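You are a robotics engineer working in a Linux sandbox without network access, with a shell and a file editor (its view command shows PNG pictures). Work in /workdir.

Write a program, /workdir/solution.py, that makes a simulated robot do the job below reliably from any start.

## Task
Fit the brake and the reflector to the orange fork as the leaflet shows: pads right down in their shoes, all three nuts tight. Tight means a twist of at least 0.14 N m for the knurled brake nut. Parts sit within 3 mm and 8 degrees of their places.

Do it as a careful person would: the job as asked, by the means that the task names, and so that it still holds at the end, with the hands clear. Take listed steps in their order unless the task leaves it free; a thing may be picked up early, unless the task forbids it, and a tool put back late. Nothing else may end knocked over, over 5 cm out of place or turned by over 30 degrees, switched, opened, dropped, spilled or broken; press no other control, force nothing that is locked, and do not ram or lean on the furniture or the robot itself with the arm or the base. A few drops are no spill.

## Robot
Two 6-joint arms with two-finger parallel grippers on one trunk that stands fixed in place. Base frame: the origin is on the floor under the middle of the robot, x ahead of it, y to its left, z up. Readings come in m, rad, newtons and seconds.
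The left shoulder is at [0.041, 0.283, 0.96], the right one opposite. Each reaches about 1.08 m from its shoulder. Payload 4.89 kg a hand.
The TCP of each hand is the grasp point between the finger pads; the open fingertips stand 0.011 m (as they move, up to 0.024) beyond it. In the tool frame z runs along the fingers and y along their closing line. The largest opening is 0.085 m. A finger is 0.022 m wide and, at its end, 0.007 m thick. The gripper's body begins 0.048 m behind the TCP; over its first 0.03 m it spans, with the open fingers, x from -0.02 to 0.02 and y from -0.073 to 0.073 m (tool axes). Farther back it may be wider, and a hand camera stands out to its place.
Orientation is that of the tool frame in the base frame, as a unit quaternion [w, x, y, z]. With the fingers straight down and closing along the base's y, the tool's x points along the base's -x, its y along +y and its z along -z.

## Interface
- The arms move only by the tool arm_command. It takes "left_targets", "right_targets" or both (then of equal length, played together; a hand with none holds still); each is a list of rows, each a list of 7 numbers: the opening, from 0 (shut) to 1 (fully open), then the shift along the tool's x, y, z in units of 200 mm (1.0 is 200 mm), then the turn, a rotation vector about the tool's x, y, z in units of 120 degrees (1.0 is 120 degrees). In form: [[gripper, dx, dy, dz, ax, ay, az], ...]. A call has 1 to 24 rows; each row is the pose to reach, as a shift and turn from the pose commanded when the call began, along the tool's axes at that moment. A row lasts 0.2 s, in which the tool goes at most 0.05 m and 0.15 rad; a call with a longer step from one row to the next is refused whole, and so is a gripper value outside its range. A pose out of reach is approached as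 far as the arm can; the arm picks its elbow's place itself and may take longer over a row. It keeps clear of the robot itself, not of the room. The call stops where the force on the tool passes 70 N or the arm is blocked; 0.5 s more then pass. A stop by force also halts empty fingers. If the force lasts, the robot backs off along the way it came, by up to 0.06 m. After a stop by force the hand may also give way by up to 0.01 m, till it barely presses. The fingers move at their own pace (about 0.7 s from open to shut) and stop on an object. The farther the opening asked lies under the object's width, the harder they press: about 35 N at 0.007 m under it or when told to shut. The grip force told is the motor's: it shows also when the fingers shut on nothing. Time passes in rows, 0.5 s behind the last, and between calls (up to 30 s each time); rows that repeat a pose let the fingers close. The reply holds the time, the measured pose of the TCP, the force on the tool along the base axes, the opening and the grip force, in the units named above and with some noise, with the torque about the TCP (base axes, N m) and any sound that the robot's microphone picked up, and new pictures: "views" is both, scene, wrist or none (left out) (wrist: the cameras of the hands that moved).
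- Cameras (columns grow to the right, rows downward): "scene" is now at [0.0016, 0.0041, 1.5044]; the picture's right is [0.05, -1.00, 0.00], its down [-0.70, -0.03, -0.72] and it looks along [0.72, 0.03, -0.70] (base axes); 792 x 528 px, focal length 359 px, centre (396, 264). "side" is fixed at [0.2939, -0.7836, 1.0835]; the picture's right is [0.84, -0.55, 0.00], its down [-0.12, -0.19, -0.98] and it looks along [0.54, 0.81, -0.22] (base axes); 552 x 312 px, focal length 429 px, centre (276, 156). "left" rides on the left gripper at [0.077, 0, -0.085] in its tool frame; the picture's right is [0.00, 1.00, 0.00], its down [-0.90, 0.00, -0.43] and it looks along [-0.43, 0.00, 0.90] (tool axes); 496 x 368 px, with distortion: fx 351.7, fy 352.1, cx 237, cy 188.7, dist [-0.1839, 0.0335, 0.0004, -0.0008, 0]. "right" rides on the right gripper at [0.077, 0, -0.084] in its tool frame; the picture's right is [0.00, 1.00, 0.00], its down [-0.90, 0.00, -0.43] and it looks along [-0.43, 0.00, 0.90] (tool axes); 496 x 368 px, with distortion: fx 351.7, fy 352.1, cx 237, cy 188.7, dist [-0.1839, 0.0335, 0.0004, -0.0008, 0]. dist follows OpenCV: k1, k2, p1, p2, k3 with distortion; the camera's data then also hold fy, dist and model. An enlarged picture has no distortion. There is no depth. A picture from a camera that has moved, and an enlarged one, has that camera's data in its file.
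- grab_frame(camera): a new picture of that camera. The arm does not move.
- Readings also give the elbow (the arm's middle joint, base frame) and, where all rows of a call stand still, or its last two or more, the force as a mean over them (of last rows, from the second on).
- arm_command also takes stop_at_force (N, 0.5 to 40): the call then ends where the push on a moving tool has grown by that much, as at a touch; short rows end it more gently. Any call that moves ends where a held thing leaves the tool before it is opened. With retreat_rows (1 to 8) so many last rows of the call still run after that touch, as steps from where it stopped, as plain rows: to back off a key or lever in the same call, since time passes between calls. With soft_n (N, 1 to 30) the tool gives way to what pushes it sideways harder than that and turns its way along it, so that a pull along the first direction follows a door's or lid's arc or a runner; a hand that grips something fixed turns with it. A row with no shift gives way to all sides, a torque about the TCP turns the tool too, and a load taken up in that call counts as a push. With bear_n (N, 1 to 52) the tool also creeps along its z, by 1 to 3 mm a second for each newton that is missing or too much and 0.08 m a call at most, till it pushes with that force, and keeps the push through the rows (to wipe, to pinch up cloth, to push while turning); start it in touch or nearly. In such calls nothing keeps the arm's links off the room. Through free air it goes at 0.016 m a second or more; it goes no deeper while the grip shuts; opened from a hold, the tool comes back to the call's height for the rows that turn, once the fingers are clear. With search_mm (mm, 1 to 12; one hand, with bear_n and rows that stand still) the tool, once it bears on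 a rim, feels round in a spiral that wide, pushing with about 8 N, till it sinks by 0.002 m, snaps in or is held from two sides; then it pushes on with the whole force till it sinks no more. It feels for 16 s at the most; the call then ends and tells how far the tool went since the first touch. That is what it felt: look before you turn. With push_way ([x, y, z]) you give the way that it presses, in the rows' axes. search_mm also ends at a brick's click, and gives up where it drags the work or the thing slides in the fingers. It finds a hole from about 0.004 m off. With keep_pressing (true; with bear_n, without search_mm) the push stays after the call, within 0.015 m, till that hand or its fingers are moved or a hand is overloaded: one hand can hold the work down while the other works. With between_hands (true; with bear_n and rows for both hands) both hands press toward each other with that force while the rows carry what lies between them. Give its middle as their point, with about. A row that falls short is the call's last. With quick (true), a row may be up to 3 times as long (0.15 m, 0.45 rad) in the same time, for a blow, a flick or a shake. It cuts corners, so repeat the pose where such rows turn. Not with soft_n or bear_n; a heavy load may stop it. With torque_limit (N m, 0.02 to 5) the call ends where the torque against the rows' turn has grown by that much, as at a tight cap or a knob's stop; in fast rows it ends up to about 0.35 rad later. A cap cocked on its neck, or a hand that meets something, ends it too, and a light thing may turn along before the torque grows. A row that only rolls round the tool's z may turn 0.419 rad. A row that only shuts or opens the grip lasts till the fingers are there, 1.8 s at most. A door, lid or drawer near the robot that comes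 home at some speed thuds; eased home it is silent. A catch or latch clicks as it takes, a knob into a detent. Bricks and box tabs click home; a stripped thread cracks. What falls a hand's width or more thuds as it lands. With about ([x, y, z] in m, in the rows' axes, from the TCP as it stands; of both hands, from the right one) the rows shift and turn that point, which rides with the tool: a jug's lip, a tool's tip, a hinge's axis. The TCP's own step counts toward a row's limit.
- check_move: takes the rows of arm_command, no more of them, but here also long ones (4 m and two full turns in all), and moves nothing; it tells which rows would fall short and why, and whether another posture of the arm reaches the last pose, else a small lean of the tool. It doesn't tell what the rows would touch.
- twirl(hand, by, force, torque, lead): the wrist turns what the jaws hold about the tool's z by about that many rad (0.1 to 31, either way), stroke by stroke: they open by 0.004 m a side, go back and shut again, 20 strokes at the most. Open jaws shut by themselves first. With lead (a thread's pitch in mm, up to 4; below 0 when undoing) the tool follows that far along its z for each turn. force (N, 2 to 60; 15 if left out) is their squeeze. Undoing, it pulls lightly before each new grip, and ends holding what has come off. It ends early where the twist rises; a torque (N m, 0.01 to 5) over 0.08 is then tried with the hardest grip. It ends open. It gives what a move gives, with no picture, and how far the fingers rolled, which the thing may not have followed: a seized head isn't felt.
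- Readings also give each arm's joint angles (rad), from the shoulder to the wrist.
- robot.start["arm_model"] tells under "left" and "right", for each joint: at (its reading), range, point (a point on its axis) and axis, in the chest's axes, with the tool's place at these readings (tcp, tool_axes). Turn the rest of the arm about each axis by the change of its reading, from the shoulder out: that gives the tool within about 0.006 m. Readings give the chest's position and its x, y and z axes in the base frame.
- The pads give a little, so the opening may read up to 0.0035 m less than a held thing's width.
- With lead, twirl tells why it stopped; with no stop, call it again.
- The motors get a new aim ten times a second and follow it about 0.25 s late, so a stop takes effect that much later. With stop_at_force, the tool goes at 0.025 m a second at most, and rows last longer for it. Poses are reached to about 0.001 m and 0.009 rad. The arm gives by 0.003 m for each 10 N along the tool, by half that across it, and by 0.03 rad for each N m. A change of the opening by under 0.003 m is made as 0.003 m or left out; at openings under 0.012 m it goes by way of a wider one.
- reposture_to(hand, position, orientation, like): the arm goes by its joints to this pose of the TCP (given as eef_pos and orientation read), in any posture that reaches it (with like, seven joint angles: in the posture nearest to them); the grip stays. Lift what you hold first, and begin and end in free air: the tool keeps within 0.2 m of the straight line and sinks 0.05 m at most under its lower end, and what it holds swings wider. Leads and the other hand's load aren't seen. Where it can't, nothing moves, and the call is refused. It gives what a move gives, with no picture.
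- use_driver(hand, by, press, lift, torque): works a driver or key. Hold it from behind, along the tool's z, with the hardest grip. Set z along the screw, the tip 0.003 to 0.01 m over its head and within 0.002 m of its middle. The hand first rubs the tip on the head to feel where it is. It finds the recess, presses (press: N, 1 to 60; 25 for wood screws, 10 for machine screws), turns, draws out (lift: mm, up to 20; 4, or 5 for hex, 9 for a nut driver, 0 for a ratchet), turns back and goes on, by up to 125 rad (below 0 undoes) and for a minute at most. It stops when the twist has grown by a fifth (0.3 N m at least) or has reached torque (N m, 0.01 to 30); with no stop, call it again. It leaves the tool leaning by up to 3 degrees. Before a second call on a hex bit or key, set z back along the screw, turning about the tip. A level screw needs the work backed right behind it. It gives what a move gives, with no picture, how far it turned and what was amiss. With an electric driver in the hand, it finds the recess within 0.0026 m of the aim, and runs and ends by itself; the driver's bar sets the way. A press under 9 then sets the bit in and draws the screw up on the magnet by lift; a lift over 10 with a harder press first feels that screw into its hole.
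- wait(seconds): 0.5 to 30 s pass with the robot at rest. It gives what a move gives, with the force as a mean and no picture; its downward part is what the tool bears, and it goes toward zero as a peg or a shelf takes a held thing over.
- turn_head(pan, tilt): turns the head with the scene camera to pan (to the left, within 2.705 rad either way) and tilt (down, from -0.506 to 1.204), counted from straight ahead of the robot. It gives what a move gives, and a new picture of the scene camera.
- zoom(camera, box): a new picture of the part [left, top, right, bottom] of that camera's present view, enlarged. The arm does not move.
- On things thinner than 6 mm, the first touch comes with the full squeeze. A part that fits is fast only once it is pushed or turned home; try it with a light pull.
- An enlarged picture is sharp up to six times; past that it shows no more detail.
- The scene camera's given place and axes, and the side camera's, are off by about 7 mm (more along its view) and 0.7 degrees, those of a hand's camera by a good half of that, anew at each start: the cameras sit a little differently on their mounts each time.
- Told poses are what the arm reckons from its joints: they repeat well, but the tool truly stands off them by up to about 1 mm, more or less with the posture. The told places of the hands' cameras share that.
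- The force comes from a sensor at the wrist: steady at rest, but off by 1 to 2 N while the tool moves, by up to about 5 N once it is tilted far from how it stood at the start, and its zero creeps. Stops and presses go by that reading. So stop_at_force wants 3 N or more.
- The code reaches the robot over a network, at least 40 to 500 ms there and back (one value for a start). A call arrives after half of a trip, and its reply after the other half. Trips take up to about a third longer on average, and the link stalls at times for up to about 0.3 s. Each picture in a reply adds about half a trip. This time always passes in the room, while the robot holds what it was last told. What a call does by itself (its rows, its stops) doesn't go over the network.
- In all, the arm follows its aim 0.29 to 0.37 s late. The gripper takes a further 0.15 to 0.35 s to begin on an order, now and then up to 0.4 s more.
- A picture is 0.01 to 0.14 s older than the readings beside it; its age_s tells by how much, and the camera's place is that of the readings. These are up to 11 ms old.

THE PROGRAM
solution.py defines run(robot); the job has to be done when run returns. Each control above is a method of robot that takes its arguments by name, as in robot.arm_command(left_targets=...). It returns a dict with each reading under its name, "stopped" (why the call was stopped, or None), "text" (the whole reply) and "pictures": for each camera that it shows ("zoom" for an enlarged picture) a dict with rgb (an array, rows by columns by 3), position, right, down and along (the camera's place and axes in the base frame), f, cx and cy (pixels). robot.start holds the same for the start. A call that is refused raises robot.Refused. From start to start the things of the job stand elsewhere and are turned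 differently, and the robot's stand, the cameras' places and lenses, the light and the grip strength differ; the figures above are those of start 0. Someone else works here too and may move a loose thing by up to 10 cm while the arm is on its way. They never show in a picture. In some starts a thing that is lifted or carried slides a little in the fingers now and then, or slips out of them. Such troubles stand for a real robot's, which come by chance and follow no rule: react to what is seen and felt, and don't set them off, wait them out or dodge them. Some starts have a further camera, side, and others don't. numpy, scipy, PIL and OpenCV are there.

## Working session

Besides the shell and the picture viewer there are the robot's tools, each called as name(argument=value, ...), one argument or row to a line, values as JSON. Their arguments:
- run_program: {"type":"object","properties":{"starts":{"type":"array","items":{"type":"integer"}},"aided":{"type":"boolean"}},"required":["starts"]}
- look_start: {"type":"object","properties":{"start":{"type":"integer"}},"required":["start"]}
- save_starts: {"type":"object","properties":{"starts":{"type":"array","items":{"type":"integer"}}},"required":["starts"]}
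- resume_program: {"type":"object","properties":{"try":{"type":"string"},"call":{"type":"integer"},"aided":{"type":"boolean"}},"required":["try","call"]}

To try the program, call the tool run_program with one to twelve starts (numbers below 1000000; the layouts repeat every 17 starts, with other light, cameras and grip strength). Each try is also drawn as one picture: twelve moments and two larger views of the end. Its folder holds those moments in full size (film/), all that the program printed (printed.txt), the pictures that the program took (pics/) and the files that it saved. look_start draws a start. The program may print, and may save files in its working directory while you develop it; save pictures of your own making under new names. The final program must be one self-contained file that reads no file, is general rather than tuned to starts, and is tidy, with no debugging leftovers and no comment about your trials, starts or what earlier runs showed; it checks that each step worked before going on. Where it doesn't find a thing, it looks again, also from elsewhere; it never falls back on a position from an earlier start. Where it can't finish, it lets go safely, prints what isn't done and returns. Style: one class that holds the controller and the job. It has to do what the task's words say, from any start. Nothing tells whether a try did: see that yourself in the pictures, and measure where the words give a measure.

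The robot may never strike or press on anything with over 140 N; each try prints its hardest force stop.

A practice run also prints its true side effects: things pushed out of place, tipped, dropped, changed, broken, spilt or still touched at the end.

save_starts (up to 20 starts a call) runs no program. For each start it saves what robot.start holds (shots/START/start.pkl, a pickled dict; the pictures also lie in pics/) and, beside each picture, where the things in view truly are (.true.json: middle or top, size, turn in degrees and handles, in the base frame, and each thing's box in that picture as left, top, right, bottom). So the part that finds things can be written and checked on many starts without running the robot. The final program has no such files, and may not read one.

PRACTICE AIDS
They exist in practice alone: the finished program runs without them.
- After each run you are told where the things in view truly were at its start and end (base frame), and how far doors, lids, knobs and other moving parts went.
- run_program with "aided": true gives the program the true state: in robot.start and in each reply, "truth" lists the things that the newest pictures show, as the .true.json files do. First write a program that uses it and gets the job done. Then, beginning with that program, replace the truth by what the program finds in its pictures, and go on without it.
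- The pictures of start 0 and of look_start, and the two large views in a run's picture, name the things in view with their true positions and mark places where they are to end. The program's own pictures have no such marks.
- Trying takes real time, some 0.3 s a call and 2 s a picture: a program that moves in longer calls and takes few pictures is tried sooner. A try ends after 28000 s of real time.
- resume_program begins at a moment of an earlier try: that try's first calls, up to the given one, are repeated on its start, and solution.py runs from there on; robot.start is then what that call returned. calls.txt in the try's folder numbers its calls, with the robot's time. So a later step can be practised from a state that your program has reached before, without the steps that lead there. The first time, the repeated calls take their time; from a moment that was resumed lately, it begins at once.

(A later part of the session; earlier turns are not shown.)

```bash
cd /workdir; sed -n 1,330p src/e_job.py
```

```text
    # ---- finding the kit

    def lay_out(self):
        """The fixtures of the kit's board, and its parts with the holders in which to seek them first."""
        self.board, self.fork = Record(name="board", pose=np.eye(4)), make_thing("fork", STUDS, np.eye(4))
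        rests = [make_thing("rest", rest(), shift(x, -135)) for x in (-345, 235)]
        pockets = [make_thing("pocket", pocket(), shift(x, -175)) for x in (-165, -120)]
        pegs = [make_thing("peg", peg(), shift(*place)) for place in
                ((-65, -185), (-17, -185), (-65, -130), (-17, -130), (50, -160), (100, -160), (150, -160))]
        posts = [make_seat(thing, shift(z=42), 8) for thing in rests]
        slots = [make_seat(thing, turn(z=angle), 14, 2) for thing in pockets for angle in (0, np.pi)]
        pins = [make_seat(thing, shift(z=12), 7) for thing in pegs]

        def rolled(*angles):
            return [turn(x=angle * DEG) for angle in angles]

        def rings(name, radius, height, colour, levels, stands):
            sites = [((0, 0, z), 0, 2 * radius, (z - levels[0]) / 100) for z in levels]
            return [make_part(name, ring(radius, height), colour, pose_on(stand), sites, stands, is_round=True,
                              flip=shift(z=height) @ turn(x=np.pi), lying=rolled(0, 90)[:1 + (height > 5)])
                    for stand in stands]

        self.arms = [make_part(name, brake_arm(side), "grey", None,
                               [((30, 20.2 * side, z), 0, 18, abs(z - 4) / 200) for z in (6, -4, 12, -14, -26)]
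                               + [((0, 0, 9), (90 + off) * DEG, 23, abs(off) / 300) for off in (0, -15, 15, -30, 30, -40, 40)],
                               posts, [(-4, 0, 16), (4, 0, 16), (70, 0, 16)],
                               lying=rolled(55 * side, -90 * side, 180), propped=rolled(0, 28 * side))
                     for name, side in (("clamp arm", -1), ("cradle arm", 1))]
        self.pads = [make_part("pad", pad(), "red", thing.pose,
                               [((0, 0, z), 90 * DEG, 7.9, 0) for z in (54, 57)] + [((0, -2, z), 0, 12, 0.3) for z in (54, 57)],
                               slots, sight=22 * DEG, flip=shift(z=60) @ turn(y=np.pi), propped=rolled(0),
                               lying=[turn(x=90 * DEG) @ turn(z=angle * DEG) for angle in (0, 106, 180)]) for thing in pockets]
        self.washers = rings("washer", 9, 2, "brass", (1,), pins[:2])
        self.sleeves = rings("sleeve", 7, 12, "grey", (9,), pins[2:4])
        self.nuts = rings("nut", 9, 10, "grey", (6, 8, 10), pins[4:])
        self.booster = make_part("booster", booster(), "red", shift(-385, 0, 12),
                                 [((29.9 + 51.7 * np.cos(angle), 50 * np.sin(angle), z), angle, 18.5, z / 20)
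                                  for z in (3, 5.5) for angle in np.arange(-105, 106, 15) * DEG],
                                 marks=[(x, y, 5) for x in (-5, 3) for y in (-42, 42)], flip=shift(z=5) @ turn(x=np.pi))
        self.reflector = make_part("reflector", reflector(), "grey", shift(331, 0, 10),
                                   [((x, 0, 5), 90 * DEG, 52, 0) for x in (42, 50)]
                                   + [((46, y, z), 0, 36, z / 20) for y in (-19, -15, 15, 19) for z in (4, 6)],
                                   marks=[(0, 0, 3), (19, 0, 3)], lying=rolled(0, 90, -90, 180))
        rails = ([box(x - 3, x + 3, -58, 58, 0, 12) for x in (-363, -323)]
                 + [box(x - 3, x + 3, -26, 26, 0, 10) for x in (345, 381)])
        self.fixtures = [self.fork, make_thing("jig", JIG + rails, np.eye(4)), *rests, *pockets, *pegs]
        self.parts = [*self.arms, *self.pads, *self.washers, *self.sleeves, self.booster, *self.nuts, self.reflector]

    def spot_jig(self, views, guesses):
        """The kit's rough pose from the orange fork over its blue plate, or None."""
        plate = np.array([(x, y, 6.0) for x in range(-180, 220, 22) for y in (-60, 0, 60)])
        poses, scores = hunt(views, [("orange", filling(make_shape(LEGS), 90)), ("blue", plate)], guesses,
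                             np.array([1, 1, 0, 0, 0, 1]), 20, 1)
        return poses[0] if scores[0] > 0.08 else None

    def survey(self):
        for hand in HANDS:
            self.hand = hand
            self.park()
        guesses = twist([(x, y, BENCH_HEIGHT, 0, 0, angle * DEG) for x in range(550, 1200, 25)
                         for y in range(-450, 451, 30) for angle in range(0, 360, 12)])
        for pan in (0, 0.4, -0.4):
            self.reply = self.robot.turn_head(pan=pan, tilt=0.7)
            self.kit = self.spot_jig([make_view(self.reply["pictures"]["scene"])], guesses)
            if self.kit is not None:
                break
        else:
            raise RuntimeError("the fork is not in sight")
        views = {}
        for hand, x in (("right", 270), ("left", -320)):
            self.use(hand)
            views[hand] = self.calibrate(np.array([x, -150, 15]))
        self.find_kit()
        for arm, hand, x in zip(self.arms, ("right", "left"), (270, -320)):
            arm.last_seen = shift(x, -150)
            arm.pose = next(iter(self.spot(arm, views[hand], np.array([x, -150]), 170)), None)

    def calibrate(self, point):
        """Learn how the camera of the hand in use sits on its mount; gives the views used."""
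        views = [view for aside in ((-70, -25, 0), (0, 45, 20), (70, -25, 0))
                 for view in self.inspect(point + aside, 140, 1)]
        for distance, half in ((210, 80), (250, 100)):
            views += self.inspect(point, half, 5, distance)
            result = calibrate(views)
            if result is not None:
                self.mount[self.hand] = result[0]
                for view in views:
                    view.camera = view.told @ result[0]
                return views
        raise RuntimeError(f"the {self.hand} camera shows too little to measure by")

    def find_kit(self):
        """Measure the kit's pose with the camera of the hand in use."""
        for distance in (220, 260, 300):
            views = self.inspect(np.array([40, 0, 60]), 0.5 * distance, 3, distance)
            guesses = self.kit @ twist([(x, y, 0, 0, 0, angle * DEG) for x in range(-120, 121, 15)
                                        for y in range(-120, 121, 15) for angle in range(-30, 31, 6)])
            rough = self.spot_jig(views, guesses)
            if rough is not None:
                self.kit = fit(views, make_shape(STUDS + PLATE), rough, np.array([8, 4, 4, 0, 0, 0.02]),
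                               screens=[(make_shape(LEGS, 50), rough)])[0]
                self.kit, score = fit(views, self.fork.shape, self.kit, np.array([1.5, 1.5, 1.5, 0, 0, 0.005]),
                                      screens=self.screens(self.fork))
                if score > 0.4:
                    return
        raise RuntimeError("the fork's studs can't be made out")

    # ---- finding the parts

    def spot(self, part, views, around, span, likely=()):
        """The poses, best first, at which a part may show in these views within `span` of a point of the board."""
        steps = np.arange(-span, span + 1, np.clip(part.size / 2, 7, 16))
        places = twist([(around[0] + x, around[1] + y, 0, 0, 0, angle * DEG) for x in steps for y in steps
                        for angle in range(0, 360, 45 if part.is_round else 18)])
        places[:, 2, 3] = ground(places[:, :3, 3])
        places = self.kit @ places[places[:, 2, 3] < 10]
        guesses = np.vstack([places @ lie for lie in part.lying + part.propped])
        known = [(thing.shape, self.kit @ thing.pose) for thing in self.things(part, *self.fixtures[1:])]
        poses, _ = hunt(views, [(part.colour, part.filling)], guesses, np.ones(6), 8, 6, known)
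        others = np.array([(other.pose @ other.middle)[:3, 3] for other in self.things(part, *self.fixtures)])
        screens, found = self.screens(part), []
        for guess in [self.kit @ pose for pose in likely] + list(poses):
            pose, score = fit(views, part.shape, guess, np.array([2, 2, 2, 0.08, 0.05, 0.05]), guess @ part.middle, screens)
            pose = max((inv(self.kit) @ pose @ flip for flip in part.flips), key=lambda pose: pose[2, 2])
            apart = norm(others - (pose @ part.middle)[:3, 3], axis=1).min()
            if score > 0.36 and heights(part, pose).min() > -4 and apart > 5.5:
                found.append((score, pose))
        return [pose for _, pose in sorted(found, key=lambda result: -result[0])]

    def face(self, point):
        """Use the hand that can look at a point of the kit's frame from the most sides."""
        point = carry(self.kit, point[None])[0]
        self.use(max(HANDS, key=lambda hand: len(list(self.vantages(hand, point, 220))) + 2 * (hand == self.hand)))

    def confirm(self, part, pose):
        """Look closely whether a part lies at this pose, and note it if so."""
        middle = (pose @ part.middle)[:3, 3]
        pose, score = self.measure_part(part, self.inspect(middle, part.size + 18, 4, 170), pose, 2, 2, 0.06)
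        sunk = heights(part, pose).min()
        part.pose = shift(z=-sunk * (sunk < 2)) @ pose if score > 0.45 else None
        return part.pose is not None

    def search(self, part, seat):
        """Find a part: first where it was last seen, then all over the board and round it."""
        last = (part.last_seen @ part.middle)[:3, 3]
        likely = [part.last_seen, pose_on(seat, seat.drop * seat.threaded)] + [pose_on(stand) for stand in part.stands]
        places = sorted((np.array([x, y, 10]) for x in range(-450, 451, 180) for y in (-190, -50, 90)),
                        key=lambda place: norm(place - last))
        for distance, place in itertools.product((250, 210), [np.r_[last[:2], min(last[2], 40)]] + places):
            self.face(place)
            views = self.inspect(place, 130, 3, distance)
            near = [pose for pose in likely if norm((pose[:3, 3] - place)[:2]) < 100]
            if views and any(self.confirm(part, pose) for pose in self.spot(part, views, place, 130, near)[:3]):
                return
        raise LookupError(f"the {part.name} is nowhere to be seen")

    # ---- planning

    def strain(self, hand, tools, rise, sight=None):
        """What each tool pose costs in reach, lean and the slant of its sight; endless where it won't do."""
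        spare = np.minimum(reach(hand, tools), reach(hand, shift(z=rise) @ tools))
        lean = np.arccos(-tools[..., 2, 2].clip(-1, 1))
        slant = np.arccos(-(tools[..., 2, :3] @ unit(PINCH - self.eye[hand][:3, 3])).clip(-1, 1))
        cost = 0.15 * lean + 0.03 * np.maximum(0, 25 - spare)
        if sight is None:
            cost += 0.4 * slant ** 2
        else:
            cost += 1.2 * (slant - sight) ** 2 + (slant < sight / 2)
        return np.where((spare > 2) & (lean < 66 * DEG) & (slant < 80 * DEG), cost, np.inf)

    def approach(self, tool):
        """The way off a part: as near straight up as the open fingers allow."""
        return unit(UP - tool[:3, 1] * tool[2, 1])

    def best_end(self, hand, tools, costs, width, others, own):
        """The cost and the number of the cheapest of these tool poses, with its clearance counted in.

        The open fingers must clear the other things and the part's own cloud, the shut ones only the former.
        """
        best, both = (np.inf, None), np.vstack([others, own])
        for index in np.argsort(costs)[:8]:
            if costs[index] >= best[0]:
                break
            room, way = np.inf, self.approach(tools[index])
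            for back, spread, cloud in ((0, 6, both), (0, 0, others), (10, 6, both), (25, 6, both), (50, 6, both)):
                if room > 0.8:
                    room = min(room, self.clearance(hand, shift(*back * way) @ tools[index], width + spread, cloud))
            if room > 0.8:
                best = min(best, (costs[index] + 0.4 * max(0, 2.7 - room), index))
        return best

    def grasps(self, part):
        """The tool's poses in a part's frame that grip it, their widths, and their costs in hold and view."""
        offsets = np.array([(0, 4), (0, 8), (0, 14), (6, 5), (-6, 5), (4, 7), (-4, 7), (8.5, 2), (-8.5, 2)]
                           + [(0, 1), (10, 0.7), (-10, 0.7)] * int(np.ptp(part.shape.points, axis=0).min() < 9))
        swings = np.array([turn(z=flip) @ turn(y=roll * DEG) for flip in (-np.pi / 2, np.pi / 2)
                           for roll in np.arange(67.5, 293, 7.5)])
        hold = np.minimum(offsets[:, 1], 11 - abs(offsets[:, 0]))
        looseness = np.tile(np.maximum(0, 4 / hold - 0.5), len(swings))
        eye, results = self.eye[self.hand], []
        for point, heading, width, cost in part.sites:
            site = shift(*point) @ turn(z=heading)
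            tips = np.array([shift(across, 0, depth - finger_tip(width)) for across, depth in offsets])
            tools = (site @ swings[:, None] @ tips).reshape(-1, 4, 4)
            marks = carry(inv(tools), part.marks).reshape(-1, 3)
            rays = carry(inv(eye), marks)
            unseen = (abs(rays[:, :2]) > rays[:, 2:] * [0.75, 0.56]).any(1) | hidden(fingers(width).solids, marks, eye[:3, 3])
            results.append((tools, np.full(len(tools), width), cost + looseness + 0.008 * abs((inv(site) @ part.middle)[1, 3])
                            + 2 * unseen.reshape(len(tools), -1).mean(1) ** 2))
        return (np.concatenate(column) for column in zip(*results))

    def plan(self, part, start, seat):
        """The cheapest hand and grasp that take a part from a pose to a seat; its cost is endless where none does.

        It is gripped as if `turned` into a pose that looks the same, and set down with a `spin`.
        """
        grasps, widths, looseness = self.grasps(part)
        alike = np.vstack([flip @ part.spins for flip in part.flips if (start @ flip)[2, 2] > -0.7 or len(part.flips) == 1])
        poses = start, pose_on(seat, seat.drop)
        others, best = self.obstacles(part), Record(cost=np.inf)
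        clouds = [[others, carry(pose, part.cloud)] for pose in poses]
        if seat.threaded:
            clouds[1][0] = carry(swung(poses[1], np.eye(4), 0, FIRST_TURN, 0.3), others).reshape(-1, 3)
        tools = start @ alike @ grasps[:, None], poses[1] @ part.spins @ grasps[:, None]
        for hand in sorted(HANDS, key=lambda hand: hand != self.hand):
            picking = self.strain(hand, self.kit @ tools[0], 40)
            placing = self.strain(hand, self.kit @ tools[1], seat.depth + 7, None if seat.base is self.board else part.sight)
            if seat.threaded:
                placing = np.max([np.roll(placing, count, 1) for count in range(round(FIRST_TURN / SPIN) + 1)], 0)
            base = looseness + 0.2 * (hand != self.hand)
            bounds = base + picking.min(1) + placing.min(1)
            for g in np.argsort(bounds):
                if bounds[g] >= best.cost - 0.02:
                    break
                cost, first = self.best_end(hand, tools[0][g], picking[g], widths[g], *clouds[0])
                if first is not None:
                    more, last = self.best_end(hand, tools[1][g], placing[g], widths[g], *clouds[1])
                    if base[g] + cost + more < best.cost:
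                        best = Record(cost=base[g] + cost + more, hand=hand, seat=seat, width=widths[g],
                                      grasp=grasps[g], turned=alike[first], spin=part.spins[last])
        return best

    def plan_strokes(self, nut, seat):
        """The hand, its grasp at mid stroke and its swing each way that turn a nut on its stud."""
        axis, cloud, best = pose_on(seat), self.obstacles(nut), Record(merit=-np.inf)
        spins = np.array([turn(z=angle) for angle in np.arange(0, 360, 5) * DEG])
        for hand, lean in itertools.product(HANDS, np.arange(-60, 61, 6) * DEG):
            side = np.copysign(11, lean)
            lowest_corner = shift(side * (abs(lean) / (45 * DEG) - 1), 0, 3)
            grasps = spins @ lowest_corner @ leaning(lean, 0) @ shift(side, 0, -finger_tip(NUT_WIDTH))
            free = np.array([reach(hand, self.kit @ tool) > 6 and reach(hand, shift(z=20) @ self.kit @ tool) > 2
                             and self.clearance(hand, tool, NUT_WIDTH + 6, cloud) > 1.8 for tool in axis @ grasps])
            for count in range(1, 9):
                free = free & np.roll(free, 1) & np.roll(free, -1)
                merit = count - 2 * abs(lean) - 2 * (hand != self.hand) - (lean < 0)
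                if free.any() and merit > best.merit:
                    roomy = np.argmax(np.where(free, reach(hand, self.kit @ axis @ grasps), -1))
                    best = Record(merit=merit, hand=hand, grasp=grasps[roomy], swing=5 * count * DEG)
        if best.merit == -np.inf:
            raise RuntimeError("no hand can turn the nut")
        return best

    def plan_by_stand(self, part, start, seat):
        """The plan for a move from a pose to a seat, or to a stand for a new grip where that is much cheaper."""
        best = self.plan(part, start, seat)
        least = best.cost - 2
        for stand in part.stands if best.cost > 2.5 else ():
            if not any(other.pose is not None and is_caught(other, stand) for other in self.parts if other is not part):
                first = self.plan(part, start, stand)
                total = first.cost + (self.plan(part, pose_on(stand), seat).cost if first.cost < least else np.inf)
                if total < least:
                    best, least = first, total
        return best

    def bare_spots(self, part):
        """Seats on the open board near a part, for every way that it can lie."""
        cloud = self.obstacles(part)
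        places = sorted(itertools.product((-300, -220, 200, 300), (-105, -200)),
                        key=lambda place: norm(place - part.pose[:2, 3]))
        for place, lie, heading in itertools.product(places[:4], part.lying, range(0, 360, 360 if part.is_round else 60)):
            pose = shift(*place) @ turn(z=heading * DEG) @ lie
            if self.part_clearance(part, pose, cloud) > 10 and heights(part, pose).min() < 1:
                yield make_seat(self.board, pose, 0)

    def route(self, part, seat):
        """The plan for a part's next move: to its seat, to a stand, or at need to a better spot on the board."""
        best = self.plan_by_stand(part, part.pose, seat)
        if best.cost < np.inf:
            return best
        for spot in self.bare_spots(part):
            best = self.plan(part, part.pose, spot)
            if best.cost < np.inf and self.plan_by_stand(part, spot.pose, seat).cost < np.inf:
                return best
        self.lose(part, self.kit @ part.pose, "can't be gripped where it lies")

    # ---- measuring

    def lose(self, part, pose, why="is not where it should be"):
        """Note that a part has to be sought anew, beginning at this pose."""
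        part.last_seen, part.pose = inv(self.kit) @ pose, None
        if part is self.load:
            self.load = None
        raise RuntimeError(f"the {part.name} {why}")

    def measure_part(self, part, views, guess, place, height, tilt):
        """The pose in the kit's frame of a part near a guess, and how well it shows there."""
        guess, slack = self.kit @ guess, np.array([place, place, height, tilt, tilt, 0.03 * place])
        pose, score = fit(views, part.shape, guess, slack, shift(*(guess @ part.middle)[:3, 3]), self.screens(part))
        return inv(self.kit) @ pose, score

    def measure_load(self):
        """See how the part lies in the fingers. One view tells little along its line of sight, so that stays."""
        part, tool, (across, _, along) = self.load, self.tool(self.hand), PINCH - self.eye[self.hand][:3, 3]
        guess, pinch, screens = tool @ self.grip, tool @ shift(*PINCH) @ turn(y=np.arctan2(across, along)), self.screens()
        view = self.look((guess @ part.middle)[:3, 3], part.size + 12)
        pose, score = fit([view], part.shape, guess, np.array([0.8, 0.5, 0.3, 0.01, 0.015, 0.03]), pinch, screens)
        if score < 0.7:
            slid, better = fit([view], part.shape, guess, np.array([4, 0.7, 0.5, 0.02, 0.15, 0.1]), pinch, screens)
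            pose = slid if better > max(0.45, score + 0.13) else pose
        self.grip = inv(tool) @ pose

    def measure_base(self, base, views, point):
        """See where the fork, a stand or a fitted part is near a point."""
        if base is self.board:
            return
        is_part = any(base is part for part in self.parts)
        pose, score = fit(views, base.shape, self.kit @ base.pose,
                          np.array([1.5, 1.5, 0.8, 0, 0, 0.04 if is_part else 0.001]), shift(*point), self.screens(base))
        if score < 0.35:
```

```bash
cd /workdir; sed -n 331,640p src/e_job.py
```

```text
            raise RuntimeError(f"the {base.name} can't be made out")
        if is_part:
            base.pose = inv(self.kit) @ pose
        else:
            self.kit = pose @ inv(base.pose)

    def place_of(self, seat, height=0.0):
        return self.kit @ pose_on(seat, height)

    def height_over(self, seat):
        return (self.tool(self.hand) @ self.grip - self.place_of(seat))[2, 3]

    def check_seat(self, part, seat):
        """See how far down its way to a seat a part has come that was just let go."""
        point = (self.place_of(seat) @ part.middle)[:3, 3]
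        self.opening[self.hand] = 70
        views = self.look_twice(self.aim[self.hand], point, part.size + 22)
        part.pose = pose_on(seat)
        self.measure_base(seat.base, views, point)
        part.pose, least = None, 0.42
        for height in np.arange(0, seat.depth / 2 + 6, 4):
            pose, score = self.measure_part(part, views, pose_on(seat, height), 1, 2, 0.02)
            if score > least:
                part.pose, least = pose, score + 0.05
            if least > 0.65:
                break
        if part.pose is None:
            self.lose(part, self.place_of(seat))

    # ---- handling

    def come_to(self, part, plan):
        """Bring the open hand over a part, and see where it lies now."""
        self.use(plan.hand)
        middle = (part.pose @ part.middle)[:3, 3]
        views = self.inspect(middle, part.size + 14, 2, 170)
        tool = self.kit @ part.pose @ plan.turned @ plan.grasp
        self.opening[self.hand] = 70
        self.travel(shift(*45 * self.approach(tool)) @ tool, land=False)
        views.append(self.look(carry(self.kit, middle[None])[0], part.size + 10))
        pose, score = self.measure_part(part, views, part.pose, 2, 1, 0.01 if part.is_round else 0.05)
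        if score < 0.38:
            self.lose(part, self.kit @ part.pose)
        part.pose = self.measure_part(part, views[-1:], pose, 0.6, 0.1, 0.002)[0] @ plan.turned

    def take(self, part, plan, seat):
        """Grip a part; a flat one on the board is taken with the fingertips down on the wood."""
        self.come_to(part, plan)
        tool, sink = self.kit @ part.pose @ plan.grasp, 2 * (heights(part, part.pose).max() < 7)
        way = self.approach(tool)
        self.set_opening(plan.width + 6)
        self.settle(shift(*20 * way) @ tool, inv(plan.grasp), 0, 0.7)
        goal = shift(*-(20 + sink) * way) @ self.aim[self.hand]
        if self.move(goal, 2.5, stop_at_force=5) and norm((self.tool(self.hand) - goal)[:3, 3]) > 2 + sink:
            raise RuntimeError(f"the fingers met something beside the {part.name}")
        self.set_opening(max(0, plan.width - 9))
        self.load, self.width, self.origin = part, plan.width, make_seat(self.board, part.pose, 0)
        self.grip = twist(untwist(inv(self.tool(self.hand)) @ tool) * [1, 0, 1, 0, 1, 0]) @ inv(plan.grasp)
        for stand in (seat, *part.stands):
            if is_caught(part, stand):
                self.origin = make_seat(stand.base, stand.pose @ turn(z=offset(part, stand)[5]), stand.depth, stand.drop)

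    def line_up(self, seat, spin, aside):
        """Bring the held part right over a seat, by what the camera shows of both."""
        part, point = self.load, self.place_of(seat, seat.depth - 8)[:3, 3]
        views = self.look_twice(self.place_of(seat, seat.depth + 12) @ spin @ inv(self.grip), point, 30 + part.size / 2)
        self.measure_load()
        self.measure_base(seat.base, views, point)
        home = pose_on(seat, seat.drop) @ spin @ inv(self.grip)
        if seat is not self.origin and self.clearance(self.hand, home, self.width, self.obstacles()) < -3:
            raise RuntimeError(f"the {part.name} has slid too far in the fingers")
        hover = shift(*aside) @ self.place_of(seat, seat.depth + 5) @ spin @ inv(self.grip)
        self.travel(shift(z=6) @ hover)
        self.settle(hover, self.grip, part.size / 2, 0.35 + part.size / 500)

    def slide(self, seat, height, step, **options):
        """Move the held part along its way to a seat, to this height over it."""
        way = (self.kit @ seat.base.pose)[:3, 2] * (height - self.height_over(seat))
        return self.move(shift(*way) @ self.aim[self.hand], step, **options)

    def bear_down(self, idle, force):
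        """Press down in short steps, giving way to the side; says whether the part slid on."""
        caught = self.tool(self.hand)[2, 3]
        for _ in range(14):
            push = self.force() - idle
            if push[2] > force:
                break
            if push[2] < 2 and self.tool(self.hand)[2, 3] < caught - 2.5:
                return True
            step = np.clip(0.15 * (force - push[2]), 0.6, 1.4)
            self.move(shift(*(0.12 * push[:2]).clip(-0.6, 0.6), -step) @ self.aim[self.hand])
        return False

    def insert(self, seat, push):
        """Lower the held part onto a seat; says whether it has gone so far that it may be let go."""
        idle = self.force()
        for _ in range(6):
            if not self.slide(seat, seat.drop or -5, 0.8, stop_at_force=4):
                break
            if self.height_over(seat) < seat.drop + 1.5 and not push:
                break
            if not self.bear_down(idle, max(push, 7)):
                break
        if seat.threaded:
            return self.catch_thread(seat, idle)
        return self.height_over(seat) < max(seat.drop + 3, seat.depth / 2)

    def catch_thread(self, seat, idle):
        """Turn the nut that rests on its stud; says whether it then holds against a light pull."""
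        self.follow(swung(self.place_of(seat), self.aim[self.hand], 0, -FIRST_TURN))
        for _ in range(7):
            self.move(shift(z=1.5) @ self.aim[self.hand])
            if (self.force() - idle)[2] < -3.5:
                return True
        return False

    def place(self, seat, spin):
        """Bring the held part onto a seat, feeling round a little at need; says whether it got there."""
        for count, aside in enumerate(((0, 0), (0, 0), (0.9, 0), (-0.9, 0), (0, 0.9), (0, -0.9))):
            if count:
                self.slide(seat, seat.depth + 10, 5)
            self.line_up(seat, spin, aside)
            if self.insert(seat, seat.push):
                return True
        return False

    def swing(self, turning, end, opening, **options):
        """Set the opening, then swing the hand round a nut's axis to this angle from mid stroke."""
        tool, aim = turning.axis @ turning.grasp, self.aim[self.hand]
        start = untwist(inv(turning.axis) @ aim @ inv(turning.grasp))[5]
        poses = [aim] * int(opening != self.opening[self.hand]) + list(swung(turning.axis, tool, start, end)[1:])
        self.play([(pose, opening) for pose in poses], **options)

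    def stroke(self, turning):
        """Go back open, grip and turn clockwise; a side pull from the nut shows where its axis truly is."""
        self.swing(turning, turning.swing, NUT_WIDTH + 6)
        self.take_bearings(0.7)
        idle = self.force()
        self.swing(turning, -turning.swing, NUT_WIDTH - 9, torque_limit=0.35)
        turning.axis = shift(*(0.04 * (self.force() - idle)[:2]).clip(-0.3, 0.3)) @ turning.axis

    def twist_held(self, turning):
        """The most twist that the nut takes as the fingers turn on it, less the sensor's own reading."""
        angles, twists = np.linspace(20, -20, 13) * DEG, []
        for opening in (NUT_WIDTH + 6, NUT_WIDTH - 9):
            self.swing(turning, angles[0], NUT_WIDTH + 6)
            for angle in angles:
                self.swing(turning, angle, opening)
                lever = (self.tool(self.hand) - turning.axis)[:3, 3] / 1000
                twists.append(self.reply[f"{self.hand}_torque"][2] + np.cross(lever, self.force())[2])
        idle, gripping = np.reshape(twists, (2, -1))
        return np.convolve(gripping - np.polyval(np.polyfit(angles, idle, 1), angles), np.ones(3) / 3, "valid").max()

    def reach_nut(self, nut, seat):
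        """Bring the open fingers round a nut on its stud; gives the plan for turning it."""
        plan = self.plan_strokes(nut, seat)
        self.use(plan.hand)
        views = self.inspect(nut.pose[:3, 3], 35, 3, 170)
        self.measure_base(seat.base, views, (self.kit @ nut.pose)[:3, 3])
        pose, score = self.measure_part(nut, views, nut.pose, 1, 2, 0)
        if score < 0.42:
            self.lose(nut, self.kit @ nut.pose)
        nut.pose = pose
        plan.axis = self.kit @ shift(*pose[:2, 3], pose_on(seat)[2, 3])
        self.opening[self.hand] = NUT_WIDTH + 8
        self.travel(shift(z=20) @ plan.axis @ plan.grasp)
        if self.move(plan.axis @ plan.grasp, 2.5, stop_at_force=5):
            raise RuntimeError("the fingers met something beside the nut")
        return plan

    def screw(self, nut, seat):
        """Run a nut down its thread and tighten it; says whether it is down and holds the twist asked for."""
        turning, held = self.reach_nut(nut, seat), 0
        for turns in (offset(nut, seat)[2] / PITCH + 0.5, 0.7, 0.7, 0.7):
            if held < SURELY_TIGHT:
                for _ in range(max(2, round(turns * np.pi / turning.swing))):
                    self.stroke(turning)
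                held = max(held, self.twist_held(turning))
        self.draw_off(NUT_WIDTH)
        self.check_seat(nut, seat)
        return held >= TIGHT and offset(nut, seat)[2] < 2.5

    def draw_off(self, width):
        """Open the fingers from a thing of this width and take them away."""
        self.set_opening(width + 6)
        self.move(shift(*35 * self.approach(self.aim[self.hand])) @ self.aim[self.hand], 12)

    def let_go(self, seat):
        """Open the fingers from the held part, and see how it has come to lie on this seat."""
        part, self.load = self.load, None
        part.pose = inv(self.kit) @ self.tool(self.hand) @ self.grip
        self.draw_off(self.width)
        self.check_seat(part, seat)

    def carry_on(self, part, seat):
        """Carry a part to its seat, or to where it can be gripped better for that."""
        plan, part.nudges = self.route(part, seat), 0
        self.take(part, plan, seat)
        self.slide(self.origin, self.origin.depth + 15, 5)
        if not self.place(plan.seat, plan.spin):
            raise RuntimeError(f"the {part.name} won't go into its place")
        self.let_go(plan.seat)

    def nudge(self, part, seat):
        """Grip a part that is on its way down to its seat, turn it true and press it home."""
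        part.nudges += 1
        plan = self.plan(part, part.pose, seat)
        if plan.cost < np.inf:
            self.take(part, plan, seat)
            askew = 0 if part.is_round else offset(part, seat)[5]
            self.follow(swung(self.place_of(seat), self.aim[self.hand], 0, -askew, 0.02))
            self.insert(seat, seat.push * (1 + part.nudges))
            self.let_go(seat)

    def recover(self):
        """After a mishap, back off, measure the kit anew, and put back what is still held."""
        self.take_bearings(0)
        if self.load is None:
            self.draw_off(min(self.gap(self.hand), 79))
        else:
            self.move(shift(z=50) @ self.aim[self.hand], 5, stop_at_force=15)
        self.find_kit()
        if self.load is not None:
            self.place(self.origin, np.eye(4))
            self.let_go(self.origin)

    def advance(self, part, seat):
        """Take the next step in fitting a part; says whether it is fitted."""
        if part.pose is None:
            self.search(part, seat)
        if is_on(part, seat):
            return not seat.threaded or self.screw(part, seat)
        if is_caught(part, seat) and part.nudges < 2 and not seat.threaded:
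            self.nudge(part, seat)
        else:
            self.carry_on(part, seat)
        return False

    def put_on(self, part, seat):
        """Fit a part, going on after each mishap."""
        trouble, part.fitted, part.nudges = None, False, 0
        for _ in range(12):
            try:
                if trouble is not None:
                    self.recover()
                trouble = None
                part.fitted = self.advance(part, seat)
                if part.fitted:
                    return
            except (RuntimeError, self.robot.Refused) as error:
                trouble = error
        raise RuntimeError(trouble or f"the {part.name} won't go right down")

    # ---- the job

    def steps(self):
        """The leaflet's parts in order, each with its seat. An arm is set true again once it has its pad."""
        def on_studs(parts, z, **more):
            return [(part, make_seat(self.fork, stud @ shift(z=z), 43 - z, **more)) for part, stud in zip(parts, (FAR, NEAR))]

        arms = on_studs(self.arms, 0, play=2.2, slew=1.5 * DEG)
        pads = [(part, make_seat(arm, shift(30, 23.4 * side, -33) @ turn(z=(side < 0) * np.pi), 49, push=10, play=2.2))
                for part, arm, side in zip(self.pads, self.arms, (-1, 1))]
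        return [*arms, pads[0], arms[0], pads[1], arms[1],
                *on_studs(self.washers, 16, drop=9, play=4), *on_studs(self.sleeves, 18, drop=2),
                (self.booster, make_seat(self.fork, shift(z=96), 13)),
                *on_studs(self.nuts, 35, drop=5, play=9, threaded=True),
                (self.reflector, make_seat(self.fork, CROWN, 13, play=2.5, slew=5 * DEG)),
                (self.nuts[2], make_seat(self.fork, CROWN @ shift(z=3), 10, drop=5, play=9, threaded=True))]

    def lay_down(self):
        """Lower what is still held till it touches, and open the fingers."""
        if self.load is not None:
            self.move(shift(z=-400) @ self.aim[self.hand], 4, stop_at_force=4)
            self.load = None
            self.draw_off(self.width)

    def give_up(self, why):
        """Let go safely, take the hands away and say what isn't done."""
        for action in [self.recover] * (self.load is not None) + [self.lay_down, self.park]:
            with contextlib.suppress(RuntimeError, self.robot.Refused):
                action()
        print(f"Stopped: {why}. Not fitted:", ", ".join(part.name for part in self.parts if not part.fitted))

    def work(self):
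        """Do the leaflet's steps in order, then take the hands away."""
        steps = self.steps()
        try:
            self.survey()
            for done, (part, seat) in enumerate(steps, 1):
                self.put_on(part, seat)
                if not any(later.base is part for _, later in steps[done:]):
                    part.pose = pose_on(seat)
            self.park()
        except (RuntimeError, LookupError, self.robot.Refused) as trouble:
            self.give_up(trouble)


def run(robot):
    BrakeFitter(robot).work()
```

```bash
cd /workdir; cat dev/full.py dev/make.sh dev/plancheck.py dev/off.py dev/tr.sh dev/lg.sh; ls dev runs | head -150
```

```text
def run(robot):
    j=begin(robot)
    try: j.work()
    except Exception: print('Stopped CRASH',traceback.format_exc()[-600:])
    print('RESULT',sum(p.fitted for p in j.parts),round(time.time()-_S.t0),round(time.process_time()))
    if j.load is None: verdict(j)
#!/bin/bash
# usage: make.sh [dev-tail]; builds dev/job.py and solution.py
cd /workdir; cat src/[a-e]_*.py > dev/job.py
if [ -n "$1" ]; then printf 'import sys; sys.path.insert(0,"/workdir/dev")\n' > solution.py; cat dev/job.py dev/harness.py "$1" >> solution.py; else cp dev/job.py solution.py; fi
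from off import *
def kit_of(n):
    b=[t for t in truth(n) if t['name']=='brake booster'][0]['centre']
    return shift(1000*b[0],1000*b[1]-344,739)@turn(z=-np.pi/2)
def txt(s,part,r,start):
    if r.cost==np.inf: return 'NONE'
    t=f'{r.cost:.2f} {r.hand[0]} w{r.width} {r.seat.base.name} '
    for T in (s.kit@start@r.turned@r.grasp,s.kit@pose_on(r.seat)@r.spin@r.grasp):
        t+=f'[l{np.degrees(np.arccos(-T[2,2].clip(-1,1))):.0f} az{np.degrees(np.arctan2(T[1,2],T[0,2])):.0f} c{T[2,0]:.1f} sp{reach(r.hand,T):.0f}]'
    return t+str(np.round(carry(r.grasp,PINCH[None])[0]))
def make(n):
    j=BrakeFitter(R0(n));j.kit=kit_of(n);j.hand='left'
    for a,side in zip(j.arms,(-1,1)):
        t=[t for t in truth(n) if t['name'].startswith(a.name[:5])][0];c=(a.shape.points.min(0)+a.shape.points.max(0))/2
        a.pose=inv(j.kit)@shift(*1000*np.array(t['centre']))@turn(z=t['yaw']*DEG)@turn(y=8*DEG*(t['tilt']>40))@turn(x=side*t['tilt']*DEG)@shift(*-c)
        if t['tilt']>40: a.pose=shift(z=max(0,-heights(a,a.pose).min()))@a.pose
    return j
def solve(j,part,seat,out):
    for _ in range(4):
        t=time.time()
        try: r=j.route(part,seat)
        except RuntimeError: out(f'  {part.name:11s} NO GRIP {time.time()-t:.0f}s');return False
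        out(f'  {part.name:11s} '+txt(j,part,r,part.pose)+f' {time.time()-t:.0f}s');part.pose=pose_on(r.seat);j.hand=r.hand
        if r.seat is seat: return True
def one(n):
    j=make(n);L=[f'START {n} {j.kit[:3,3]}']
    for part,seat in j.steps():
        if is_on(part,seat): continue
        solve(j,part,seat,L.append);part.pose=pose_on(seat)
        if seat.threaded:
            t=time.time();r=j.plan_strokes(part,seat);T=j.kit@part.pose@r.grasp;j.hand=r.hand
            L.append(f'     strokes {r.hand} swing {r.swing/DEG:.0f} lean {np.degrees(np.arccos(-T[2,2].clip(-1,1))):.0f} az {np.degrees(np.arctan2(T[1,2],T[0,2])):.0f} camz {T[2,0]:.1f} spare {reach(r.hand,T):.0f} {time.time()-t:.0f}s')
    return '\n'.join(L)
if __name__=='__main__':
    from multiprocessing import Pool
    for r in Pool(os.cpu_count()).imap(one,list(map(int,sys.argv[1:])) or range(17)): print(r,flush=True)
# offline helpers
import sys,os,pickle,json,time; sys.path.insert(0,'/workdir/dev')
import job; from job import *
from mont import mont
np.set_printoptions(precision=2,suppress=True,linewidth=170)
def old(run,hand):
    S=[p for p in pickle.load(open(f'/workdir/runs/{run}/shots.pkl','rb')) if p['hand']==hand and 'dist' not in p]
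    x=np.load(f'/workdir/runs/{run}/cal_{hand}.npy')*[1000,1000,1000,1,1,1];out=[]
    for p in S:
        v=make_view(p,twist(x));v.tag=p['tag'];out.append(v)
    return out
def truth(start): return json.load(open(f'/workdir/shots/{start}/pics/000_scene.true.json'))['things']
def draw(view,items,up=1.5,crop=25,screens=()):
    im=cv2.resize((255*(view.rgb/255.)**.75).astype('u1'),None,fx=up,fy=up,interpolation=cv2.INTER_CUBIC);U=[np.zeros((0,2))]
    for n,(m,T) in enumerate(items):
        k=visible(view,m,T,screens);uv=(project(view,carry(T,m.points[k]))+.5)*up-.5;U.append(uv)
        for u,v in uv: cv2.circle(im,(int(u*16),int(v*16)),12,[(0,255,0),(0,255,255),(255,0,255)][n%3],-1,cv2.LINE_AA,4)
    U=np.vstack(U)
    if crop and len(U):
        a=np.maximum(U.min(0)-crop,0).astype(int);b=np.maximum(U.max(0)+crop,1).astype(int);im=im[a[1]:b[1],a[0]:b[0]]
    return im
def euler(T): return Rotation.from_matrix(T[:3,:3]).as_euler('ZYX',degrees=True)
from PIL import Image
def pic(f,mount=np.eye(4)):
    d=json.load(open(f[:-4]+'.json'));d['rgb']=np.array(Image.open(f).convert('RGB'));return make_view(d,mount)
import glob,re
class R0:
    def __init__(s,n): s.start=pickle.load(open(f'/workdir/shots/{n%17}/start.pkl','rb'))
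def states(run,n): return sorted(int(re.search(r'state(\d+)',f)[1]) for f in glob.glob(f'/workdir/runs/{run}_start{n}/state*.pkl'))
def load(run,n,c=None):
    j=BrakeFitter(R0(n));c=c or states(run,n)[0];d,parts,_,_=pickle.load(open(f'/workdir/runs/{run}_start{n}/state{c}.pkl','rb'));j.__dict__.update(d)
    for p,(p.pose,p.fitted,p.last_seen,held) in zip(j.parts,parts): pass
    return j
def zooms(run,n,c0,c1):
    return [f for f in sorted(glob.glob(f'/workdir/runs/{run}_start{n}/pics/*_zoom.png')) if c0<=int(os.path.basename(f).split('_')[0])<=c1]
#!/bin/bash
# tr.sh RUN start... : first troubles and steps
r=$1;shift
for s in "$@"; do echo "== $s"; grep -E "TROUBLE|twist_held|SOUND" /workdir/runs/${r}_start$s/log.txt | sed 's/ gap.*//; s/ t=[0-9]* TROUBLE in//; s/no grip takes.*/no grip/; s/ is not where.*/ lost/' | awk '{k=$0; sub(/^[0-9]+ /,"",k); if(k!=l) printf "%s | ", $0; l=k}' | cut -c1-600; echo; done
#!/bin/bash
# lg.sh RUN start fromcall tocall : log excerpt
awk -v a=$3 -v b=$4 '/^[0-9]+ t=/{c=$1} c>=a && c<=b' /workdir/runs/$1_start$2/log.txt | grep -v "^SAVED" | sed 's/  */ /g; s/ t=[0-9]*//; s/ ([0-9]*s)$//; s/\[ /[/g; s/STOP call \([0-9]*\): stopped in row \([0-9]*\) ([a-z]* hand): the \([a-z]*\).*/STOP \1 r\2 \3/; s/-0\. /0 /g; s/ 0\. / 0 /g' | cut -c1-170
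dev:
__pycache__
ba.py
edge.py
full.py
go.py
harness.py
heights.py
job.py
kin.py
lg.sh
lib.py
make.sh
meas.py
mont.py
off.py
plancheck.py
shapes1.py
shapes2.py
shapes3.py
sitecheck.py
slides.py
t1.py
tr.sh
x1.py
x2.py
x3.py
x4.py
x5.py
x6.py
y1.py
y2.py
y3.py
y4.py
y5.py

runs:
002_start0
003_start0
004_start0
005_start12
005_start14
005_start2
005_start3
005_start4
005_start5
005_start6
005_start7
006_start0
007_start0
008_start0
009_start0
010_start0
011_start0
012_start0
013_start0
014_start0
015_start0
016_start0
017_start0
018_start0
019_start0
020_start0
021_start0
022_start0
022_start1
022_start2
022_start3
022_start4
022_start5
023_start0
023_start11
023_start7
024_start0
024_start1
024_start10
024_start11
024_start12
024_start16
024_start2
024_start3
024_start4
024_start5
024_start6
024_start7
```

```bash
cd /workdir; cat dev/harness.py; cd dev; (OMP_NUM_THREADS=1 timeout 550 python3 plancheck.py > /tmp/plan_all.txt 2>&1); grep -c START /tmp/plan_all.txt; grep -n "NO GRIP\|Error\|Traceback" /tmp/plan_all.txt
```

```text
# ================= dev harness
import pickle,time,os,traceback,inspect as _ins
np.set_printoptions(precision=2,suppress=True,linewidth=170)
import builtins
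def print(*a):
    with open('log.txt','a') as f: builtins.print(*a,file=f)
    if str(a[0]).startswith(('Stopped','RESULT')): builtins.print(*a)
_S=Record(n=0,calls=0,job=None,t0=time.time(),truth=[])
def _draw(view,items,screens=(),up=1.):
    im=(255*(view.rgb/255.)**.75).astype('u1')
    for m,T,col in items:
        k=visible(view,m,T,screens);uv=project(view,carry(T,m.points[k]))
        for u,v in uv: cv2.circle(im,(int(u*16),int(v*16)),12,col,-1,cv2.LINE_AA,4)
    return im
_fit=fit
def _things(r):
    T=r.get('truth')
    return [] if not T else T['things'] if isinstance(T,dict) else T
def _err(shape,T):
    j=_S.job;p=[p for p in j.parts if p.shape is shape]
    if not p or j.kit is None: return ''
    p=p[0];c=carry(T,((shape.points.min(0)+shape.points.max(0))/2)[None])[0]
    L=[t for t in _S.truth if p.name.split()[0] in t['name'] and not(p.name=='booster' and 'sleeve' in t['name']) and not(p.name=='reflector' and 'nut' in t['name'])]
    if not L: return ''
    t=min(L,key=lambda t:norm(1000*np.array(t['centre'])-c));e=(c-1000*np.array(t['centre']))@j.kit[:3,:3]
    yw='' if p.is_round else f" dyaw {(np.degrees(np.arctan2(T[1,0],T[0,0]))-t['yaw']+180)%360-180:.0f}"
    return f"err {np.round(e,1)}{yw} tilt {np.degrees(np.arccos(T[2,2].clip(-1,1))):.0f}/{t.get('tilt')}"
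def fit(views,shape,guess,slack,about=None,screens=()):
    T,q=_fit(views,shape,guess,slack,about,screens);_S.n+=1
    f=_ins.currentframe().f_back;who=f.f_code.co_name
    while who.startswith('<') or who=='measure_part': f=f.f_back;who=f.f_code.co_name
    ab=guess if about is None else about;d=untwist(inv(ab)@T@inv(guess)@ab)*[1,1,1,57.3,57.3,57.3]
    print(f'  fit{_S.n:03d} {who} q={q:.2f}',np.round(d,1),_err(shape,T))
    if views: cv2.imwrite(f'f{_S.n:03d}_{who}.jpg',_draw(views[0],[(shape,T,(0,255,0))],screens)[...,::-1],[1,88])
    if q<.5 and who!='spot': pickle.dump(([Record(**{**v.__dict__,'edges':None,'image':None}) for v in views],shape,guess,slack,about,screens),open(f'f{_S.n:03d}.pkl','wb'))
    return T,q
class _Robot:
    def __init__(s,r): s._r=r;s.start=r.start;s.Refused=r.Refused
    def __getattr__(s,k):
        def f(**a):
            r=getattr(s._r,k)(**a);_S.calls+=1
            if _things(r): _S.truth=_things(r)
            if r.get('stopped'): print(f'  STOP call {_S.calls}:',r['stopped'][:110])
            if 'sound' in r or 'hear' in r.get('text','').lower(): print(f'  SOUND call {_S.calls}:',r.get('sound'))
            return r
        return f
def _trace(name):
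    g=getattr(BrakeFitter,name,None)
    if g is None: return
    def f(s,*a,**k):
        t=time.time()
        try: r=g(s,*a,**k)
        except (RuntimeError,LookupError) as e:
            if not hasattr(e,'told'): e.told=1;print(f'{_S.calls} t={s.reply["time_s"]:.0f} TROUBLE in {name}: {e}'+('' if type(e) in(RuntimeError,LookupError) else traceback.format_exc()))
            raise
        arg=' '.join(x.name for x in a if hasattr(x,'name'))
        if name in('plan','route'):
            txt='none' if r.cost==np.inf else f'cost {r.cost:.2f} {r.hand} w{r.width} seat {r.seat.base.name} '
            if r.cost<np.inf:
                txt+=f'g{np.round(carry(r.grasp,PINCH[None])[0])} '
                for T in (s.kit@(a[1] if name=='plan' else a[0].pose)@r.turned@r.grasp,s.kit@pose_on(r.seat)@r.spin@r.grasp):
                    txt+=f'[lean {np.degrees(np.arccos(-T[2,2].clip(-1,1))):.0f} az {np.degrees(np.arctan2(T[1,2],T[0,2])):.0f} camz {T[2,0]:.1f} spare {reach(r.hand,T):.0f}]'
        elif name=='plan_strokes': T=s.kit@a[1].base.pose@a[1].pose@r.grasp;txt=f'{r.hand} swing {r.swing/DEG:.0f} lean {np.degrees(np.arccos(-T[2,2].clip(-1,1))):.0f} az {np.degrees(np.arctan2(T[1,2],T[0,2])):.0f} camz {T[2,0]:.1f} spare {reach(r.hand,T):.0f}'
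        else: txt='' if r is None else f'{len(r)} found' if isinstance(r,list) else str(r)[:60]
        if name in('put_on','survey'): save(s)
        if name=='check_seat': txt=f'off {np.round(offset(a[0],a[1])*[1,1,1,57.3,57.3,57.3],1)}'
        h=s.hand;print(f'{_S.calls} t={s.reply["time_s"]:.0f} {name} {arg}: {txt}'+('' if name in('plan','route') else f' gap {s.gap(h):.1f} F {s.force()}')+(f' h {s.height_over(a[0]):.1f}' if name in('slide','insert') else '')+f' ({time.time()-t:.0f}s)')
        return r
    setattr(BrakeFitter,name,f)
for _n in 'survey calibrate find_kit spot route take line_up slide bear_down insert check_seat put_on screw search confirm nudge recover plan_strokes catch_thread twist_held'.split(): _trace(_n)
_KEEP='aim opening lens eye mount hand kit grip width'.split()
def save(j):
    d={k:getattr(j,k,None) for k in _KEEP};parts=[(p.pose,p.fitted,p.last_seen,p is j.load) for p in j.parts]
    pickle.dump((d,parts,_S.calls,_S.n),open(f'state{_S.calls}.pkl','wb'));print('SAVED',_S.calls)
def begin(robot,state=None):
    r=_Robot(robot)
    if state is None: _S.job=BrakeFitter(r);return _S.job
    j=BrakeFitter.__new__(BrakeFitter);d,parts,_S.calls,_S.n=pickle.load(open('/workdir/runs/'+state,'rb'));j.__dict__.update(d);j.robot=r;j.reply=robot.start
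    j.lay_out();j.load=None;_S.job=j
    for p,(p.pose,p.fitted,p.last_seen,held) in zip(j.parts,parts):
        if held: j.load=p
    return j
def show(j,tag=''):
    h=j.hand;print(tag,_S.calls,'tcp',(inv(j.kit)@j.tool(h))[:3,3],'F',j.force(),'T',np.round(j.reply[h+'_torque'],3).tolist(),'gap',round(j.gap(h),1),j.reply[h+'_grasp_force'])
def snap(j,name,point=None,half=None):
    v=j.look(None if point is None else carry(j.kit,np.array([point],float))[0],half);cv2.imwrite(name+'.jpg',_draw(v,[])[...,::-1]);return v
def tru(j):
    r=j.robot.grab_frame(camera=j.hand)
    for t in r['truth']['things'] if isinstance(r['truth'],dict) else r['truth']:
        if 'nut' in t['name'] and t['centre'][2]>.8: print('   truth',t['centre'],t['yaw'],t['tilt'])
def yaw(j,point):
    r=j.robot.grab_frame(camera=j.hand);T=r['truth']['things'] if isinstance(r['truth'],dict) else r['truth']
    T=[t for t in T if 'nut' in t['name'] and norm(1000*np.array(t['centre'][:2])-point[:2])<10]
    return (T[0]['yaw'],T[0]['centre']) if T else None
def tz(j,axis): return j.reply[f"{j.hand}_torque"][2] + np.cross((j.tool(j.hand) - axis)[:3, 3] / 1000, j.force())[2]
def ang(j,axis,tool): return untwist(inv(axis) @ j.tool(j.hand) @ inv(tool) @ axis)[5]
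def verdict(j):
    if 'truth' not in j.robot.start: return
    seen={}
    for x in (20,135):
        j.inspect(np.array([x,0,80]),60,1,260)
        for cam in (j.hand,'scene'):
            r=j.robot.grab_frame(camera=cam)
            for t in r['truth']['things'] if isinstance(r['truth'],dict) else r['truth']: seen[t['name'],tuple(t['centre'])]=t
    jig=[t for t in seen.values() if t['name']=='fork jig']
    K=shift(*1000*np.array(jig[0]['centre'][:2]),739)@turn(z=jig[0]['yaw']*DEG)@shift(-2.5) if jig else j.kit
    for t in sorted(seen.values(),key=lambda t:t['name']):
        print('TRUE',t['name'],np.round(carry(inv(K),1000*np.array([t['centre']]))[0]),(t['yaw']-(jig[0]['yaw'] if jig else -90)+180)%360-180,t.get('tilt'))
    j.park()
17
```

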